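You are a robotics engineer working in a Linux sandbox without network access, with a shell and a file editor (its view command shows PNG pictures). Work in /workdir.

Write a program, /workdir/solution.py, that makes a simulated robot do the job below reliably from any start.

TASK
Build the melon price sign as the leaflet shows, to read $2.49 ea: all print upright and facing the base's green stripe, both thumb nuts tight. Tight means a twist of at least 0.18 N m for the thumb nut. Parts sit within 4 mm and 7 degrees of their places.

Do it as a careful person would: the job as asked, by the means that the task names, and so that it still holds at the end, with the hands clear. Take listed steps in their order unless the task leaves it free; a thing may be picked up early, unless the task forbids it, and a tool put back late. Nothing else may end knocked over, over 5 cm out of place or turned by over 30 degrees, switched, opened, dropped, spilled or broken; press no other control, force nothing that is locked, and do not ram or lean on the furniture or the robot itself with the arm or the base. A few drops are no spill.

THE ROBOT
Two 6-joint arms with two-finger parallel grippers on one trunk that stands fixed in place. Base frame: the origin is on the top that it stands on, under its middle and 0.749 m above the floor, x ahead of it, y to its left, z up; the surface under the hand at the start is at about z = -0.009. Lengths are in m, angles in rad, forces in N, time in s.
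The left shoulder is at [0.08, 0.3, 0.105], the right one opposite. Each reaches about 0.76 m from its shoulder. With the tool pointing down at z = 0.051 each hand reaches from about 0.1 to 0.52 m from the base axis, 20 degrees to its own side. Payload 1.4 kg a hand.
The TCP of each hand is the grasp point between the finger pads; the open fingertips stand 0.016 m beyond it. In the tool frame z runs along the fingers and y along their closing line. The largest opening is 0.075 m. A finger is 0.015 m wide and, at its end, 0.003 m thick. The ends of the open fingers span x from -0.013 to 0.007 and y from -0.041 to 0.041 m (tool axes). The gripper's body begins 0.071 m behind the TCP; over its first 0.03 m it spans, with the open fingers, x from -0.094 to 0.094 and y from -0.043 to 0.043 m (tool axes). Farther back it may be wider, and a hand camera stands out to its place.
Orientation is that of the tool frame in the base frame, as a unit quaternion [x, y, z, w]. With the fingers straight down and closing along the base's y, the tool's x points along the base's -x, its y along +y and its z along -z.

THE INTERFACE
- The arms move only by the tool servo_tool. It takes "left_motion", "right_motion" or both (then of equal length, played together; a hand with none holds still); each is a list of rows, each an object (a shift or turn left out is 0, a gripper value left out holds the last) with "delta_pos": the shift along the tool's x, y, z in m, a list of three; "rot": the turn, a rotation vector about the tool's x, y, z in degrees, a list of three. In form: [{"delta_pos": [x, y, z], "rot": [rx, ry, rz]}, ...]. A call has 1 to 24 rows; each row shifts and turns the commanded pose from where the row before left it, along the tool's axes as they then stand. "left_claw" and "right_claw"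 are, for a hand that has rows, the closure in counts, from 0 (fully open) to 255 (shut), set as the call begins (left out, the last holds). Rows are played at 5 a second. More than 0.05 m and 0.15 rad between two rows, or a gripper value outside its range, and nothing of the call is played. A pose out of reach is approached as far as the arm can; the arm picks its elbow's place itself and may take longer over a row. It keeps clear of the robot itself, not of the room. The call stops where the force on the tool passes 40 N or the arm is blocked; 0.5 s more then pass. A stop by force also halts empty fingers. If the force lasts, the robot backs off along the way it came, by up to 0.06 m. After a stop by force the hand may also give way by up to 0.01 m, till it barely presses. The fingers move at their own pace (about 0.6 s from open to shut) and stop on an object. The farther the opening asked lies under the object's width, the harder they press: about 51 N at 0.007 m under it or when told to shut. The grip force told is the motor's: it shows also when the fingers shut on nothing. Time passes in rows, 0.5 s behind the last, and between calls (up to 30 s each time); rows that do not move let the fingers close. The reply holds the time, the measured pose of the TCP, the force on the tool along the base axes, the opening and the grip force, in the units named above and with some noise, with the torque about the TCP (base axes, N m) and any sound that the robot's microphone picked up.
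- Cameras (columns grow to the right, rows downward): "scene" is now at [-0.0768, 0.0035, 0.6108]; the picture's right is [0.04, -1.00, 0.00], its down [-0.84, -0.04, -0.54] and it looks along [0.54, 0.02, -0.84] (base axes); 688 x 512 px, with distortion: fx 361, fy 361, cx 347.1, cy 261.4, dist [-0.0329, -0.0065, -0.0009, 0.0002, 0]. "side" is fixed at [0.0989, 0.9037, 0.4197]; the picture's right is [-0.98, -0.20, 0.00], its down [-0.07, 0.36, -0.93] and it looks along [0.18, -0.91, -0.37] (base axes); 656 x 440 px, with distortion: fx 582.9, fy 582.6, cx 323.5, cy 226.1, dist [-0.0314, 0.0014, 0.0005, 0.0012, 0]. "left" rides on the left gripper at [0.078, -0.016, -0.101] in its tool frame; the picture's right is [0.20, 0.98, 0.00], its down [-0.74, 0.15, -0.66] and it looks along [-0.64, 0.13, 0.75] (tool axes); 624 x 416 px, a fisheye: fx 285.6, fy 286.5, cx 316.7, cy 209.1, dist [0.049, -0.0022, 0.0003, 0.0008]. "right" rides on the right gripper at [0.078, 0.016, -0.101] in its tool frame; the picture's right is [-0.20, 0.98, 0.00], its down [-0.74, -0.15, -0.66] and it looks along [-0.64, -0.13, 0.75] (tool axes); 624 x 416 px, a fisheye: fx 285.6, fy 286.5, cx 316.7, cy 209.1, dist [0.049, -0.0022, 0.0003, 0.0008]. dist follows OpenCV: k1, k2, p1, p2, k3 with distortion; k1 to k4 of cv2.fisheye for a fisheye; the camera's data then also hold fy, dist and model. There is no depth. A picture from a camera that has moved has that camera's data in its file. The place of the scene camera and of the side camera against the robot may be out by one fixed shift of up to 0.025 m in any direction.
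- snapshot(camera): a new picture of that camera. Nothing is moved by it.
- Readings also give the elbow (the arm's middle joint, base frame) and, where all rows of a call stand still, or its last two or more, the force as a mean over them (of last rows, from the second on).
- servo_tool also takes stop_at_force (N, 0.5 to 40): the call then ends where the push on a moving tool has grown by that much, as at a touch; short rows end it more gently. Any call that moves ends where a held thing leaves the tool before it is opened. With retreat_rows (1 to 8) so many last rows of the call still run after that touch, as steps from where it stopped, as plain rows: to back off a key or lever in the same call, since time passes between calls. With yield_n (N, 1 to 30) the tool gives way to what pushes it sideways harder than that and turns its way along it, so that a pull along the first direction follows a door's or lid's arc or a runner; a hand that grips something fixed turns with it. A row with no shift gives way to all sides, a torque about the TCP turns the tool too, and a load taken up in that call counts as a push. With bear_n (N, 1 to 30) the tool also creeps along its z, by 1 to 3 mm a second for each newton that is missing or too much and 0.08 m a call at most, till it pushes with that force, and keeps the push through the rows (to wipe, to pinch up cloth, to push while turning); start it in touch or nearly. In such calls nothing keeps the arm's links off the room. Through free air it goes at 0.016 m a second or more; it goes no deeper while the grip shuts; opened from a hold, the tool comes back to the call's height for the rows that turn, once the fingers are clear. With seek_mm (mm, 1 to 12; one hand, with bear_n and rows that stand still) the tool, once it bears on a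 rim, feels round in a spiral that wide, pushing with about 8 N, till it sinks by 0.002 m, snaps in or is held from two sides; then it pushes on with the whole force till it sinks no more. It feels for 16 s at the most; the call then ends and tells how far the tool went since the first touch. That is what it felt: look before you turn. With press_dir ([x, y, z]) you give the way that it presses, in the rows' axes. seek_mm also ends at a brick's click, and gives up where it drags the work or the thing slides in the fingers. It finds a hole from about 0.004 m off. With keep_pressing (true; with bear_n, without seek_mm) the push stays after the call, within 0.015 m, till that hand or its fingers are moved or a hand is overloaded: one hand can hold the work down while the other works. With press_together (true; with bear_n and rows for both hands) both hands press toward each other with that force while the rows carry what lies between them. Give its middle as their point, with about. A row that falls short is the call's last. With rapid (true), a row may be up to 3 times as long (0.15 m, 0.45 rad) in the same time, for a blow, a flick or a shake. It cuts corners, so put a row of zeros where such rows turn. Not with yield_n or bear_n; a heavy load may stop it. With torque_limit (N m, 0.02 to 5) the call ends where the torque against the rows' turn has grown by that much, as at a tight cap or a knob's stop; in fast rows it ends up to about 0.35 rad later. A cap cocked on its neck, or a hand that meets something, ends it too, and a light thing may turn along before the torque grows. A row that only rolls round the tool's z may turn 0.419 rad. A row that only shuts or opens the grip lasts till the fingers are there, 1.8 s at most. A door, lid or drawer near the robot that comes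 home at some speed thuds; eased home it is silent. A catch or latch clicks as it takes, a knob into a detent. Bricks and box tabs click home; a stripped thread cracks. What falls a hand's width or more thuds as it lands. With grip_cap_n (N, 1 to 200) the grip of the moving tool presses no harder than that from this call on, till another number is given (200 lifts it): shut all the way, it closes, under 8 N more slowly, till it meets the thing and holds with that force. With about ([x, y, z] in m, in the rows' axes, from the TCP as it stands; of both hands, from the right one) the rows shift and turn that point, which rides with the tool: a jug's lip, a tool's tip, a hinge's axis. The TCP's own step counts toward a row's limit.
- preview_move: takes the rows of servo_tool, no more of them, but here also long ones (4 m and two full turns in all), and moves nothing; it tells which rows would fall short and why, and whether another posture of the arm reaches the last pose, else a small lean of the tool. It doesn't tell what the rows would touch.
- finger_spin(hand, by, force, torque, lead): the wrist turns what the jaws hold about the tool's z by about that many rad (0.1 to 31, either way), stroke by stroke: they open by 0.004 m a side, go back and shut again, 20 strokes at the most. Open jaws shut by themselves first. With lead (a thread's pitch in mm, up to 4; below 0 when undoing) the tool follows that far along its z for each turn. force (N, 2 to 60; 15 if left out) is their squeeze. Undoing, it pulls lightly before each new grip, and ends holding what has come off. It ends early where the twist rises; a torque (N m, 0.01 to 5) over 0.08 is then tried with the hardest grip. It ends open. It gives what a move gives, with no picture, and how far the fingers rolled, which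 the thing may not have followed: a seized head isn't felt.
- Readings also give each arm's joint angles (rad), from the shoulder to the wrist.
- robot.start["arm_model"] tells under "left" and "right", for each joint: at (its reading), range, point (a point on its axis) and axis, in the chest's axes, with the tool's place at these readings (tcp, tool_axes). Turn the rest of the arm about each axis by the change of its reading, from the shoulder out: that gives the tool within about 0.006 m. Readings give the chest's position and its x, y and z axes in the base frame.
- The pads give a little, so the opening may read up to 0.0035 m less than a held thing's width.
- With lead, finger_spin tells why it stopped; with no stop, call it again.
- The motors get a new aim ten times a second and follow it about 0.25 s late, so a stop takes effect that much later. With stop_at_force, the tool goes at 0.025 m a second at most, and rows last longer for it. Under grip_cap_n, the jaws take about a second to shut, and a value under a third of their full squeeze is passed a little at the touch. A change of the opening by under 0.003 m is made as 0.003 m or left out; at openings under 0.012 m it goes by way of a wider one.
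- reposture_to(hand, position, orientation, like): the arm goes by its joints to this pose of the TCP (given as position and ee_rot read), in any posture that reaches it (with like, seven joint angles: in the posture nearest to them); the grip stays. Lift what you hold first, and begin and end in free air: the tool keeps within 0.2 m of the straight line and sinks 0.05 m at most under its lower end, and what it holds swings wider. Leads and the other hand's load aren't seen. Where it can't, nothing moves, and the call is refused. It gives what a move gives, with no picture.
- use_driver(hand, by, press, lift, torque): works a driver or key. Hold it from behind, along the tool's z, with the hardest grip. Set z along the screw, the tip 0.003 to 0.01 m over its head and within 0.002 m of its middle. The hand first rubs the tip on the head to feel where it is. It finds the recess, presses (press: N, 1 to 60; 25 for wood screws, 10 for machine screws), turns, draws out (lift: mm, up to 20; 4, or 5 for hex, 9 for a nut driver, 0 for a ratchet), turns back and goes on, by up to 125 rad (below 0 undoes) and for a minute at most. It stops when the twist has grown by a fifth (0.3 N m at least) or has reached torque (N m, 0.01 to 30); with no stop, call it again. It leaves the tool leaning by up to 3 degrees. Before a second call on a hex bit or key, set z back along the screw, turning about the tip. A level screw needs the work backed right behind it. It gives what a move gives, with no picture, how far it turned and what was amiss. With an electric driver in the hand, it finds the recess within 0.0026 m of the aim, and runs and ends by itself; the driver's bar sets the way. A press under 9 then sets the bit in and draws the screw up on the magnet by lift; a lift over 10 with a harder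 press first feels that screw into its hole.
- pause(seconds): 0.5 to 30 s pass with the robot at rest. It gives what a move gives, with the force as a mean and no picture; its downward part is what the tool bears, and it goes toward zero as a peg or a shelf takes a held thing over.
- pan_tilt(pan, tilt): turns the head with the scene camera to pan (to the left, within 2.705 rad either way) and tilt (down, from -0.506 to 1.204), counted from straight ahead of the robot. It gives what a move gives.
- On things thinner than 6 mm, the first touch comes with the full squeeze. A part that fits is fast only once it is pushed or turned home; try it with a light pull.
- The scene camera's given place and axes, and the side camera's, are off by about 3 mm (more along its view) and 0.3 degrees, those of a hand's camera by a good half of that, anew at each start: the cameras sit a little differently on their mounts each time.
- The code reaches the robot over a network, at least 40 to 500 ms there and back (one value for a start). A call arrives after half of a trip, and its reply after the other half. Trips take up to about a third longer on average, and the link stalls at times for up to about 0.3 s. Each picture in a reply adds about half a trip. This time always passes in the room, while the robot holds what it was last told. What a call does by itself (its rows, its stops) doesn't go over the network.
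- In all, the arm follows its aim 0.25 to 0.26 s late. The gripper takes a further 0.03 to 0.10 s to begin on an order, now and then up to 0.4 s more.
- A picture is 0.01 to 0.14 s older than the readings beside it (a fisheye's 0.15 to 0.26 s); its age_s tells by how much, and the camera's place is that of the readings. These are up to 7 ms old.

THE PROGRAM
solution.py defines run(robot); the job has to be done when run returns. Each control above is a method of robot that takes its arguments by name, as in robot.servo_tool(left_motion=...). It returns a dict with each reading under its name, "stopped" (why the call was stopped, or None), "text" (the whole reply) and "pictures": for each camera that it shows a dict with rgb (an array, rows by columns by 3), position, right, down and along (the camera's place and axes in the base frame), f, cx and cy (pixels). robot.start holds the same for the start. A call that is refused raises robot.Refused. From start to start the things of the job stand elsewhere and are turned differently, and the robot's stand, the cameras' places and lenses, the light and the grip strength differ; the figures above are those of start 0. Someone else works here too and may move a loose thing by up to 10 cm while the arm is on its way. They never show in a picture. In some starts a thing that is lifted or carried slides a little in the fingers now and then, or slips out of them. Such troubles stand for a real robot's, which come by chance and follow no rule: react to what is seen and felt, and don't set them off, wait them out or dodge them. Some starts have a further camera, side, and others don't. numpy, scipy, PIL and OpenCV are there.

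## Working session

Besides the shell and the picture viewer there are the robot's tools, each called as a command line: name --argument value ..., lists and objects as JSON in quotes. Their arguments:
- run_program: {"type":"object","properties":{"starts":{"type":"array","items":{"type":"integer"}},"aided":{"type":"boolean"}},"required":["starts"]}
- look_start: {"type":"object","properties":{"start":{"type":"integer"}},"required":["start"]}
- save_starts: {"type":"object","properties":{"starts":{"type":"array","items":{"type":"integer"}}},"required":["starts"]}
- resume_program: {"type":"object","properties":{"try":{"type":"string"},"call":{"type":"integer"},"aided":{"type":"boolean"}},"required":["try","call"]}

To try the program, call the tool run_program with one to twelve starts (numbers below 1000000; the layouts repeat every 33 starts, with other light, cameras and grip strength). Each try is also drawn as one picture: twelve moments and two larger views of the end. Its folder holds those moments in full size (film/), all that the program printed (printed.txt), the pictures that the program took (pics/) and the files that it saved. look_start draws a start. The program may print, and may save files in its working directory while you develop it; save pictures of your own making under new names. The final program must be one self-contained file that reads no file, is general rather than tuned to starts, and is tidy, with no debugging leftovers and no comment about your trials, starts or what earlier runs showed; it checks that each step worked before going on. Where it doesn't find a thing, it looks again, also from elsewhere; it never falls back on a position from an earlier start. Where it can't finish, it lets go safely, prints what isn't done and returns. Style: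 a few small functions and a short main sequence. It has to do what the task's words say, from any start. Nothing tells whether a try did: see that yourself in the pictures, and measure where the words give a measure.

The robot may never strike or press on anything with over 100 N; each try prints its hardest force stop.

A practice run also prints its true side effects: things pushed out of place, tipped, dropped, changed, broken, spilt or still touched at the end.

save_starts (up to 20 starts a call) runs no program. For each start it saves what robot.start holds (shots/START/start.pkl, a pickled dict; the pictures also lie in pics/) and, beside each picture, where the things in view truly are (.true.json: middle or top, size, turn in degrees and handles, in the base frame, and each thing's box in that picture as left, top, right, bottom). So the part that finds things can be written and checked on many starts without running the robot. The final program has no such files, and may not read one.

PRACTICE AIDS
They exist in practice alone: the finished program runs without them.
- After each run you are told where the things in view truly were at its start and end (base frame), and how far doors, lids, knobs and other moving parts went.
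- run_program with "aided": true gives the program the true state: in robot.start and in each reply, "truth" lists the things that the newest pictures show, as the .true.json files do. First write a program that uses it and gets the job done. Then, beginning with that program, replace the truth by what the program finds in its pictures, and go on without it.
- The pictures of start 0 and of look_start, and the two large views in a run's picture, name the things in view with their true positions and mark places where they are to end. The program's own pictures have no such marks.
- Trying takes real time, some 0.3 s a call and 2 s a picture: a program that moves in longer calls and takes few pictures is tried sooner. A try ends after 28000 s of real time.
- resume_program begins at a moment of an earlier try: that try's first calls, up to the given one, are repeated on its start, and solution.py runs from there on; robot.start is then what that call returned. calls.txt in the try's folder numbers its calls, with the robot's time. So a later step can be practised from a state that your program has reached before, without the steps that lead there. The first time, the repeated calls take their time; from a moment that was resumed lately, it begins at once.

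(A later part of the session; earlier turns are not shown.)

```bash
cd /workdir && ls && wc -l src/*.py && cat mk.sh && ls runs | tail -30
```

```text
dev
ed
lg
lk
mk.sh
nut
pics
runs
shots
solution.py
src
start0
view
   119 src/a_geom.py
   151 src/b_shapes.py
   271 src/c_belief.py
   315 src/d_vision.py
   177 src/e_motion.py
   194 src/f_plan.py
   382 src/g_find.py
   557 src/h_task.py
  2166 total
cat /workdir/src/*.py /workdir/dev/hooks.py /workdir/dev/$1.py > /workdir/solution.py
023_start110
023_start111
023_start112
023_start113
023_start114
023_start115
023_start116
023_start117
024_start101
024_start104
024_start111
024_start113
024_start115
024_start118
024_start119
024_start120
024_start121
024_start122
025_start122
026_start125
026_start126
026_start127
026_start128
026_start129
026_start130
026_start131
026_start132
026_start151
026_start155
026_start156
```

```bash
cd /workdir && cat src/h_task.py
```

```text
# ---------------------------------------------------------------- taking and handing over

def approach(arm, part, grasp, opening):
    """Goes to the part and closes in on it by sight, until it is between the open fingers."""
    open_to(arm, opening)
    near, halfway, _, far = way_out(arm, part.pose() @ grasp)
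    travel(arm, arm.joints(part.pose() @ grasp @ far))
    for stop, tolerance in ((far, .002), (halfway, .002), (near, .002), (np.eye(4), .001)):
        if look(arm, part).lacks(part, .2 if arm.other().held() else .4):
            raise Astray(f'the {part.name} is not where it was')
        settle(arm, lambda: part.pose() @ grasp @ stop, tolerance)


def close_on(arm, part, width):
    arm.grip(0, wait=4)
    note('GRIP', arm.opening * 1000)
    if not max(.001, width - .006) < arm.opening < width + .002:
        let_go(arm, width)
        raise Astray(f'the {part.name} is not between the fingers')


def take_hold(arm, part, grasp, width, lean=np.eye(4)):
    approach(arm, part, grasp @ lean, min(width + SPARE, .075))
    close_on(arm, part, width)
    slip = untwist(inv(arm.pose()) @ part.pose() @ grasp) * [1, 0, 1, 0, 1, 0]
    part.attach(arm, twist(slip) @ inv(grasp), doubt(.5, .7, grasp))
    part.loosen(part.slide(1, 1.5))


def deepened(arm, job, grasp, width):
    """A grasp close to the ground, lowered until the fingertips touch down or would be in the way at the seat."""
    pose = job.part.pose()
    grasps = inv(pose) @ shift(z=-np.arange(0, .006, .0005)) @ pose @ grasp
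    touching = Room(arm, [job.part]).clearance(arm.joints(pose @ grasps @ job.lean), width) < -.0003
    cost = handling_cost(arm, job.part, job.way(job.turn, job.tip), grasps, np.full(len(grasps), width))
    return grasps[np.argmax(touching | (cost > cost[0] + 5)) * touching.any()]


def pick(arm, job, grasp, width):
    part = job.part
    make_way(arm.other(), [arm.joints(part.pose() @ grasp @ job.lean @ STANDOFF)])
    part.homes = [(part.parent, part.local(), 2 * part.play())]
    part.loosen(part.play())
    take_hold(arm, part, deepened(arm, job, grasp, width), width, job.lean)
    for T in (shift(z=.008) @ arm.pose(), above(arm, arm.pose(), .03, .06)):
        steer(arm, T, pace=.15)
    look(arm, part)


def hold_out(arm, part):
    """Holds the part between the arms with its front toward the other hand's side."""
    places = np.vstack([meeting_places(arm.cell) for _ in range(3)])
    tools, room = places @ inv(part.local()), Room(arm, postures=[])
    cost = strain(room, [(tools, np.full(len(tools), arm.opening))]) + places[:, :3, 1] @ [-1, -2 * SIDE[arm.hand], 2]
    q = arm.joints(tools[np.argsort(cost)[:40]])
    q = q[np.argmax(np.minimum(room.clearance(q, arm.opening, True), .04))]
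    make_way(arm.other(), [q])
    travel(arm, q)


def find_in_hand(part):
    """Finds anew, with both cameras, how a held part sits between the fingers."""
    arm = part.parent
    hold_out(arm, part)
    photos = close_ups(arm.cell, (arm.pose() @ PAD)[:3, 3]) + [Photo(arm)]
    slips = PAD @ turn('y', np.linspace(-.9, .9, 13)) @ inv(PAD) @ part.rest @ shift(z=np.array([[0], [-.008], [.008], [-.016]]))
    choose(photos, part, [(arm, T, part.slide(5, 4)) for T in [part.local(), *slips.reshape(-1, 4, 4)]], detail=.25, least=.4)


def hand_over(arm, part, grasp, width):
    """The arm takes the part out of the other hand."""
    giver, places = arm.other(), np.vstack([meeting_places(arm.cell) for _ in range(3)])
    hold, openings = places @ inv(part.local()), np.full(len(places), width + SPARE)
    cost = strain(Room(arm, [part], []), [(places @ grasp, openings), (places @ grasp @ STANDOFF, openings)])
    cost += strain(Room(giver, postures=[]), [(hold, openings), (hold @ STANDOFF, openings)])
    places, hold, cost = (a[np.isfinite(cost)] for a in (places, hold, cost))
    if not len(places):
        raise Setback(f'no place to hand over the {part.name}')
    gap = np.minimum(Room(giver, postures=[]).clearance(giver.joints(hold), giver.opening, True),
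                     Room(arm, [part], []).clearance(arm.joints(places @ grasp @ STANDOFF), width + SPARE))
    cost += (np.maximum(.05 - gap, 0) / .015) ** 2 + .3 * norm(giver.joints(hold) - giver.q, axis=1)
    meeting = giver.joints(hold[np.argmin(cost)])
    make_way(arm, [meeting])
    travel(giver, meeting)
    look(giver)
    take_hold(arm, part, grasp, width)
    let_go(giver, giver.opening)
    look(arm)


def let_go(arm, width):
    arm.grip(width + SPARE, wait=3)
    steer(arm, arm.pose() @ way_out(arm, arm.pose())[-1])


def put_down(arm):
    """Sets the held part on a free patch of the table, if possible where both arms reach it; upright if it stands well."""
    cell, part, room = arm.cell, arm.held(), Room(arm, postures=[])
    x, y, yaw = cell.random.uniform([.14, -.5, -PI], [.5, .5, PI], (3000, 3)).T
    spots = cell.table.pose() @ shift(x, y) @ turn('z', yaw)
    if part.shape not in (NUT, BAR):
        spots = spots @ shift(z=max(apply(part.local(), part.shape.points)[:, 2].max(), .016)) @ DOWN @ part.local()
    tools, openings = spots @ inv(part.local()), np.full(len(spots), arm.opening + SPARE)
    cost = strain(room, [(shift(z=z) @ tools, openings) for z in (.004, LIFT)])
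    room.poses, room.halves = room.poses[1:], room.halves[1:]
    space = room.gaps(apply(spots, part.shape.points), 0).min(1)
    cost += np.where(space > .015, .3 / np.clip(space, .015, .1), np.inf)
    cost += sum(40 * np.maximum(np.hypot(x - .06, y - .3 * s) - .42, 0) for s in SIDE.values())
    if not np.isfinite(cost.min()):
        raise Setback(f'no room to put down the {part.name}')
    spot, tool = spots[np.argmin(cost)], tools[np.argmin(cost)]
    make_way(arm.other(), [arm.joints(tool)])
    travel(arm, arm.joints(shift(z=LIFT) @ tool))
    settle(arm, lambda: shift(z=.006) @ tool, .002)
    steer(arm, shift(z=-.003) @ tool, pace=.1)
    part.attach(cell.table, inv(cell.table.pose()) @ spot, doubt([3, 3, 0], [0, 0, 2]))
    let_go(arm, arm.opening)
    look(arm)


def choose_twin(cell, job):
    """Of two like parts that are still to be had, lets the job take the handier one."""
    def cost():
        try:
            return job.cost if plan(cell, job)[-1] is not cell.table else 100
        except Setback:
            return np.inf

    def swap():
        a.__dict__, b.__dict__ = b.__dict__, a.__dict__
        a.name, b.name = b.name, a.name

    a, b = job.part, cell.things[job.part.name.replace(' 1', ' 2')]
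    if a is not b and a.parent not in cell.arms:
        before = cost()
        swap()
        if cost() > before:
            swap()


def fetch(cell, job):
    """Gets the part into the hand that can seat it."""
    for _ in range(8):
        if job.part.unread and job.part.parent in cell.arms:
            hold_out(job.part.parent, job.part)
            find_front(cell, job.part)
            continue
        (arm, *grip), *rest = plan(cell, job)
        if job.part.parent is not arm:
            pick(arm, job, *grip)
        elif not rest:
            return arm
        elif rest[0] is cell.table:
            job.relays += 1
            put_down(arm)
        else:
            hand_over(arm.other(), job.part, *rest[0][1:])
    raise Setback(f'no hand can seat the {job.part.name}')


# ---------------------------------------------------------------- seating

THREAD = .005
TIPS = (.22, -.22, .12, -.12, 0)


class Job:
    """A part and its way in: marks are where its two ends enter, as (thing, x, z); depth is how far it then sinks.

    It comes down from the height rise, keeping aside along x from the part next to it, at one of the turns
    about its upright axis, and leaning sideways by one of the tips."""

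    def __init__(self, part, marks, half, depth, rise=.02, aside=0., turns=(0,), tips=(0,)):
        self.part, self.marks, self.half, self.depth = part, marks, half, depth
        self.rise, self.aside, self.manners = rise, aside, list(itertools.product(turns, tips))
        self.turn, self.tip, self.lean, self.long = 0, 0, LEANS[0], half > .1
        self.cameras, self.chain, self.tried, self.relays, self.unseen = [], [], [], 0, 0

    def mouth(self, end=0):
        """The frame where the end -1 or 1 of the part, or its middle, enters."""
        frames = [host.pose() @ shift(x, 0, z) for host, x, z in self.marks]
        a, b = (T[:3, 3] for T in frames)
        y = np.cross(frames[0][:3, 2] + frames[1][:3, 2], b - a)
        axes = np.transpose([b - a, y, np.cross(b - a, y)])
        T = shift(*(a + b + end * (b - a)) / 2)
        T[:3, :3] = axes / norm(axes, axis=0)
        return T

    def seat(self):
        return self.mouth() @ shift(z=-self.depth)

    def place(self):
        """The part's seat as (host, pose on it, doubt)."""
        host = self.marks[0][0].root() if self.long else self.marks[0][0]
        local = inv(host.pose()) @ self.seat()
        return host, shift(z=local[2, 3]) if self.long else local, self.part.play()

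    def seated(self):
        return self.part.parent is self.place()[0] and all(norm(self.miss(end) + self.depth * UP) < .0045 for end in (-1, 1))

    def way(self, angle, tip):
        """Poses that the hand has to take the part through; less is asked of a grasp that is already made."""
        held, corner = self.part.parent in self.part.cell.arms, np.sign(tip) * self.half
        swings = [turn('z', a) @ shift(z=z) for a in (-.6, .6) for z in (-THREAD, 0)] * (self.part.shape is NUT and not held)
        tipped = [shift(corner, 0, self.depth + z) @ turn('y', tip) @ shift(-corner) for z in (.002 * held - .006, .009) if tip]
        lifted = shift(self.aside, 0, self.depth + np.array([.009, self.rise]))
        return self.seat() @ np.array([shift(z=.002 * held), *swings, *tipped, *lifted]) @ turn('z', angle)

    def reluctance(self, arm, tip):
        """Cost of tipping the part less than is best, and of doing again what has not worked."""
        return 40 * (self.manners[0][1] - abs(tip)) + 5 * self.tried.count((arm, tip))

    def foot(self, end=0):
        return turn('z', -self.turn) @ shift(end * self.half)

    def miss(self, end=0):
        """Where that end of the part is against its mouth."""
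        return (inv(self.mouth(end)) @ self.part.pose() @ self.foot(end))[:3, 3]

    def tool(self, offset, end=0):
        """The tool pose that holds that end at an offset from its mouth."""
        return self.mouth(end) @ offset @ inv(self.part.local() @ self.foot(end))


def watch(job):
    """Looks at the part and its seat, both of which may have given a little."""
    arm = job.cameras[0]
    if arm.held():
        job.part.loosen(job.part.slide(.2, .3))
    shake(arm.cell)
    guide(job)
    photos = [look(camera) for camera in job.cameras]
    guide(job)
    note('   ..', job.miss(-1) * 1000, job.miss(1) * 1000, arm.cell.last[arm.hand + '_contact_force'])
    found, expected = np.sum([(photo.found[job.part], photo.expected[job.part]) for photo in photos], 0)
    job.unseen = max(0, job.unseen + (1 if found < .55 * expected else -1))
    return photos


def guide(job):
    """Takes in that an end which has entered is held in line by its slot."""
    for end, (host, _, _) in zip((-1, 1), job.marks):
        point, (_, normal, _, origin) = (job.part.pose() @ job.foot(end))[:3, 3], host.pose()[:3].T
        if job.miss(end)[2] < -.004 and abs(normal @ (point - origin)) < .004:
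            host.belief.impose(normal @ (point_sway(job.part, point) - point_sway(host, point)), normal @ (point - origin), .0007)


def shake(cell):
    """The parts of the sign may have rocked in their seats, or come back to rest."""
    base, *parts = cell.load_of(cell.things['base'])
    for part in parts:
        cell.belief.blur(part.at, .8 * part.play(), keep=.6)


def wanted(job):
    rows = []
    for end, (host, _, _) in zip((-1, 1), job.marks):
        point = job.mouth(end)[:3, 3]
        rows.append(job.mouth()[:3, :3].T @ (point_sway(job.part, point) - point_sway(host, point)))
    return np.vstack(rows)


def call_watcher(arm, job):
    """Brings the other camera to watch the part go in."""
    postures = [arm.joints(job.tool(shift(z=z)) @ back) for z in (.006, -job.depth) for back in (np.eye(4), STANDOFF)] + [arm.q]
    things = [job.part] + arm.cell.load_of(arm.cell.things['base'])
    if take_view(arm.other(), things, job.mouth()[:3, 3], wanted(job) * np.tile([.7, 1, .5], 2)[:, None], postures):
        job.cameras.append(arm.other())


def enter(arm, job, end, slant):
    """Lines an end of the part up over its mouth and lowers it; tells whether it went in."""
    def hover(height):
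        steer(arm, job.tool(shift(z=height) @ slant, end))
        learn(arm, job.tool(shift(z=height if height > .002 else job.miss(end)[2]) @ slant, end))

    def astray():
        return max(np.abs((job.miss(e) - slant[:3, 3])[:2] * [.4 if end else 1, 1]).max() for e in ([end] if end else [-1, 1]))

    for attempt in range(4):
        for _ in range(3):
            hover(.003)
            if astray() < .0006:
                break
        watch(job)
        if job.unseen > 5:
            raise Astray(f'the {job.part.name} has shifted in the hand')
        if job.miss(end)[2] > .01:
            raise Setback(f'the {job.part.name} is caught on the way to its seat')
        if astray() < .0008:
            break
    if astray() > .004:
        raise Setback(f'the {job.part.name} cannot be lined up')
    height = min(job.miss(end)[2], .003)
    while job.miss(end)[2] > -.003:
        if job.miss(end)[2] - height > (.004 if end else .007):
            return False
        height -= .002
        note('down', height * 1000)
        hover(height)
        watch(job)
    return True


def push_home(arm, job):
    """Pushes the part down to its seat, rocking it where it sticks."""
    angle = min(.04, .0015 / job.half)
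    for rock in [np.eye(4)] + [turn(axis, s * a) for axis, a in zip('zyx', (angle, angle, .04)) for s in (1, -1)]:
        height = job.miss()[2]
        while job.miss()[2] - height < .007 and height > -job.depth - .01:
            height = min(height, job.miss()[2]) - (.012 if height > .02 - job.depth else .004)
            steer(arm, job.tool(shift(z=height) @ rock), pace=.15)
            note('push', height * 1000, job.miss() * 1000)
            if job.long:
                watch(job)
        steer(arm, arm.pose())
        watch(job)
        if job.miss()[2] < .003 - job.depth:
            break
    if not all(-.008 - job.depth < job.miss(end)[2] < -.55 * job.depth for end in (-1, 1)):
        raise Setback(f'the {job.part.name} sticks')


def release(arm, job):
    """Lets go of the part in its seat and checks by its edges and its colour that it stays there."""
    part, short = job.part, job.miss()[2] > .003 - job.depth
    part.attach(*job.place())
    part.loosen(doubt([0, 0, 5 * short], 0))
    job.turn = 0
    let_go(arm, arm.opening)
    found, expected = np.sum([tally(photo, part) for photo in watch(job)], 0)
    if (found + 1 < expected * [.45, .3 * (part.shape is not POST)]).any():
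        lose(arm.cell, job)
        raise Astray(f'the {part.name} did not stay in its place')
    if not job.seated():
        raise Setback(f'the {part.name} is not fully down')
    note('SITS', job.miss(-1) * 1000, job.miss(1) * 1000)


def bring(arm, job):
    """Carries the part over its seat, where both cameras see it."""
    def overhead():
        return above(arm, job.tool(shift(job.aside)), .01, job.rise)

    make_way(arm.other(), [arm.joints(job.tool(shift(z=z))) for z in (0, job.rise)])
    travel(arm, arm.joints(overhead()))
    job.cameras, job.unseen = [arm], 0
    if watch(job)[0].lacks(arm.cell.things['base']):
        raise Astray('the base is not where it was')
    call_watcher(arm, job)
    watch(job)
    settle(arm, overhead, .002)


def put_in(arm, job, ends, slants):
    """Lowers the part and lets these ends enter one after the other, each at its slant."""
    steer(arm, job.tool(shift(job.aside, 0, .009) @ slants[0], ends[0]), pace=.2)
    watch(job)
    for end, slant in zip(ends, slants):
        note('STEP', end)
        if not any(enter(arm, job, end, slant) for _ in range(4)):
            raise Setback(f'the {job.part.name} does not go in')


def tip_in(arm, job):
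    """Puts a topper's tab in corner first, slides it to the end of the slot and rights it."""
    end = np.sign(job.tip)
    put_in(arm, job, [end], [shift(-.003 * end) @ turn('y', job.tip)])
    for angle in np.linspace(job.tip, 0, 4):
        steer(arm, job.tool(shift(.0015 * end, 0, -.006) @ turn('y', angle), end), pace=.15)
        watch(job)


def seat(arm, job):
    bring(arm, job)
    job.tried.append((arm, job.tip))
    if job.tip:
        tip_in(arm, job)
    elif job.long:
        ends = int(np.sign((inv(job.mouth()) @ arm.camera.pose())[0, 3])) * np.array([1, -1])
        put_in(arm, job, ends, shift(-.002 * ends * (job.part.shape is not BAR)) @ turn('y', .052 * ends[0]))
    else:
        put_in(arm, job, [0], [np.eye(4)])
    push_home(arm, job)
    release(arm, job)


# ---------------------------------------------------------------- tightening

STROKE_STEP = .12
TIGHT = .36


def longest_stroke(cell, nut):
    """The arm, the grasp and the angles about the stud for the longest clockwise stroke."""
    angles, strokes = np.arange(PI, -2 * PI, -STROKE_STEP), []
    for arm, tilt in itertools.product(cell.arms, np.radians(range(15, 41, 5))):
        grasp, room = shift(z=.013 + .0025 * tilt) @ turn('y', -tilt) @ DOWN @ inv(PAD), Room(arm, [nut], [])
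        stages = [(nut.pose() @ shift(z=z - nut.local()[2, 3]) @ turn('z', angles) @ grasp, 0 * angles + .04) for z in (.154, .161)]
        cost = strain(room, stages)
        for good, run in itertools.groupby(range(len(angles)), lambda k: cost[k] < 5):
            run = list(run)
            if good and len(run) > 4:
                strokes.append((min(len(run), 20) - 12 * tilt, arm, grasp, angles[run][:22]))
    if not strokes:
        raise Setback(f'no hand can turn the {nut.name}')
    return max(strokes, key=first)[1:]


def swing(arm, nut, grasp, angles, **options):
    q = arm.joints(nut.pose() @ turn('z', angles) @ grasp)
    return arm.drive(np.clip(q[1:] + lead(arm, np.diff(q, axis=0)), LOW, HIGH), **options)


def swung(arm, nut, grasp, angles):
    """How many of the angles of a stroke the hand has passed."""
    return np.argmin(norm(arm.joints(nut.pose() @ turn('z', angles) @ grasp) - arm.q, axis=1))


def pull_tight(arm, nut, grasp, angles):
    """Turns on in small steps until the twist has been high enough twice running; tells whether it was."""
    twists = [0]
    for angle in np.arange(angles[swung(arm, nut, grasp, angles)], angles[-1], -.03):
        swing(arm, nut, shift(z=-.002) @ grasp, np.array([angle + .03, angle]))
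        twists.append(arm.torque[2])
        if min(twists[-2:]) > TIGHT:
            break
    note('twists', 100 * np.array(twists))
    return min(twists[-2:]) > TIGHT


def tighten(cell, job):
    """Runs the nut down its stud stroke by stroke, until it holds the full twist right from a fresh grip."""
    nut, snug = job.part, False
    arm, grasp, angles = longest_stroke(cell, nut)
    note('STROKES', arm.hand, np.degrees(np.ptp(angles)), np.degrees(np.arccos(-grasp[2, 2])))
    make_way(arm.other(), arm.joints(nut.pose() @ turn('z', angles[::3]) @ grasp))
    job.cameras, start = [arm], turn('z', angles[0]) @ grasp
    approach(arm, nut, turn('z', angles[len(angles) // 2]) @ grasp, .04)
    for _ in range(80):
        swing(arm, nut, grasp, angles[max(swung(arm, nut, grasp, angles), 1)::-1])
        watch(job)
        settle(arm, lambda: nut.pose() @ start, .0015, 2)
        close_on(arm, nut, NUT.size[0])
        resists = snug or not swing(arm, nut, shift(z=-.001) @ grasp, angles, torque_limit=.2)
        pulled = resists and pull_tight(arm, nut, grasp, angles)
        turned = swung(arm, nut, grasp, angles) * STROKE_STEP
        tight, snug, sunk = snug and pulled and turned < .4, arm.torque[2] > .2, turned / (2 * PI) * MM
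        note('STROKE', turned, nut.local()[2, 3] * 1000, arm.torque[2], cell.last[arm.hand + '_contact_force'])
        nut.attach(nut.parent, shift(STUD * MM, 0, np.clip(nut.local()[2, 3] - sunk, .154, .161)), doubt(.3, [.3, .3, 0]))
        arm.grip(.04)
        if tight:
            let_go(arm, NUT.size[0])
            if job.miss()[2] > -job.depth - THREAD / 2:
                raise Setback(f'the {nut.name} binds before it is down')
            return
    raise Setback(f'the {nut.name} does not get tight')


# ---------------------------------------------------------------- the job


def jobs_of(things):
    base, bar, posts = things['base'], things['cross bar'], [things['post 1'], things['post 2']]

    def into(name, host, x, half, depth, **options):
        return Job(things[name], [(host, x + end * half, host.shape.size[2]) for end in (-1, 1)], abs(half), depth, **options)

    jobs = [into(f'tile {sign}', base, .041 * (i - 2), .018, .012, rise=.07, aside=.007)
            for i, sign in enumerate(['$', '2.', '4', '9', 'ea'])]
    jobs += [into(f'post {i}', base, -.116 * s, .012 * s, .019, rise=.07, aside=-.009) for i, s in ((1, 1), (2, -1))]
    jobs += [Job(things[name], [(post, .0057, .143) for post in posts], .1103, depth, rise=.03)
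             for name, depth in (('origin strip', .0665), ('name panel', .049))]
    jobs += [Job(bar, [(post, STUD * MM, .167) for post in posts], .119, .024, turns=(0, PI))]
    jobs += [Job(things[f'nut {i + 1}'], [(post, STUD * MM + x, .167) for x in (-MM, MM)], MM, .0075,
                 turns=np.radians(range(0, 360, 30))) for i, post in enumerate(posts)]
    toppers = [into(name, bar, x, .012, .009, tips=TIPS) for name, x in (('melon topper', -.045), ('star topper', .045))]
    foot = min((arm.foot for arm in base.cell.arms), key=lambda T: norm(T[:3, 3] - things['star topper'].middle()))
    return jobs + sorted(toppers, key=lambda job: job.marks[0][1] * (inv(base.pose()) @ foot)[0, 3])


def lose(cell, job):
    """Gives up the part's place; it may be back where it came from, in its seat or anywhere on the table."""
    job.part.homes, job.part.fallen, job.turn = job.part.homes[:1] + [job.place()], True, 0
    job.part.attach(cell.table, AWAY, doubt(0, 0))


def regroup(cell, job):
    """After a setback: feels whether the part is still held, and if so draws it out of its seat."""
    arm = job.part.parent
    if arm in cell.arms:
        arm.grip(0, wait=4)
        if arm.opening < .001:
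            return lose(cell, job)
        job.part.loosen(job.part.slide(3, 3))
        look(arm)
        if norm(job.miss()[:2]) < .01 and job.miss()[2] < .008:
            steer(arm, shift(z=.012 - job.miss()[2]) @ arm.pose(), pace=.15)


def fit(cell, job):
    for thing in (cell.things['base'], job.part):
        if len(thing.unread) > 1:
            find_front(cell, thing)
    if not job.seated():
        choose_twin(cell, job)
        seat(fetch(cell, job), job)
    if job.part.shape is NUT:
        tighten(cell, job)


def persist(cell, job):
    """Fits one part, trying again after setbacks."""
    trouble = None
    for attempt in range(10):
        try:
            if trouble:
                regroup(cell, job)
                park_both(cell)
                job.part.fallen |= isinstance(trouble, Astray) and attempt > 1
                if isinstance(trouble, Astray) or attempt % 3 == 0 or job.part.lost():
                    take_stock(cell, [cell.things['base'], job.part])
                    if job.part.parent in cell.arms:
                        find_in_hand(job.part)
            return fit(cell, job)
        except Setback as setback:
            print(f'{job.part.name}: {setback}')
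            note('SETBACK', setback)
            trouble = setback
    raise trouble


def withdraw(arm):
    """Leaves the hand empty and clear of everything."""
    try:
        if arm.held():
            put_down(arm)
        make_way(arm, [arm.other().q])
    except Setback as setback:
        print(f'The {arm.hand} hand stays where it is: {setback}')


def run(robot):
    cell, jobs = Cell(robot), []
    try:
        explore(cell)
        jobs = jobs_of(cell.things)
        while jobs:
            persist(cell, jobs[0])
            del jobs[0]
        print('The sign is built.')
    except (Setback, robot.Refused) as reason:
        print(f'Not done ({reason}):', ', '.join(job.part.name for job in jobs) or 'the whole sign')
    for arm in sorted(cell.arms, key=lambda arm: not arm.held()):
        withdraw(arm)
```

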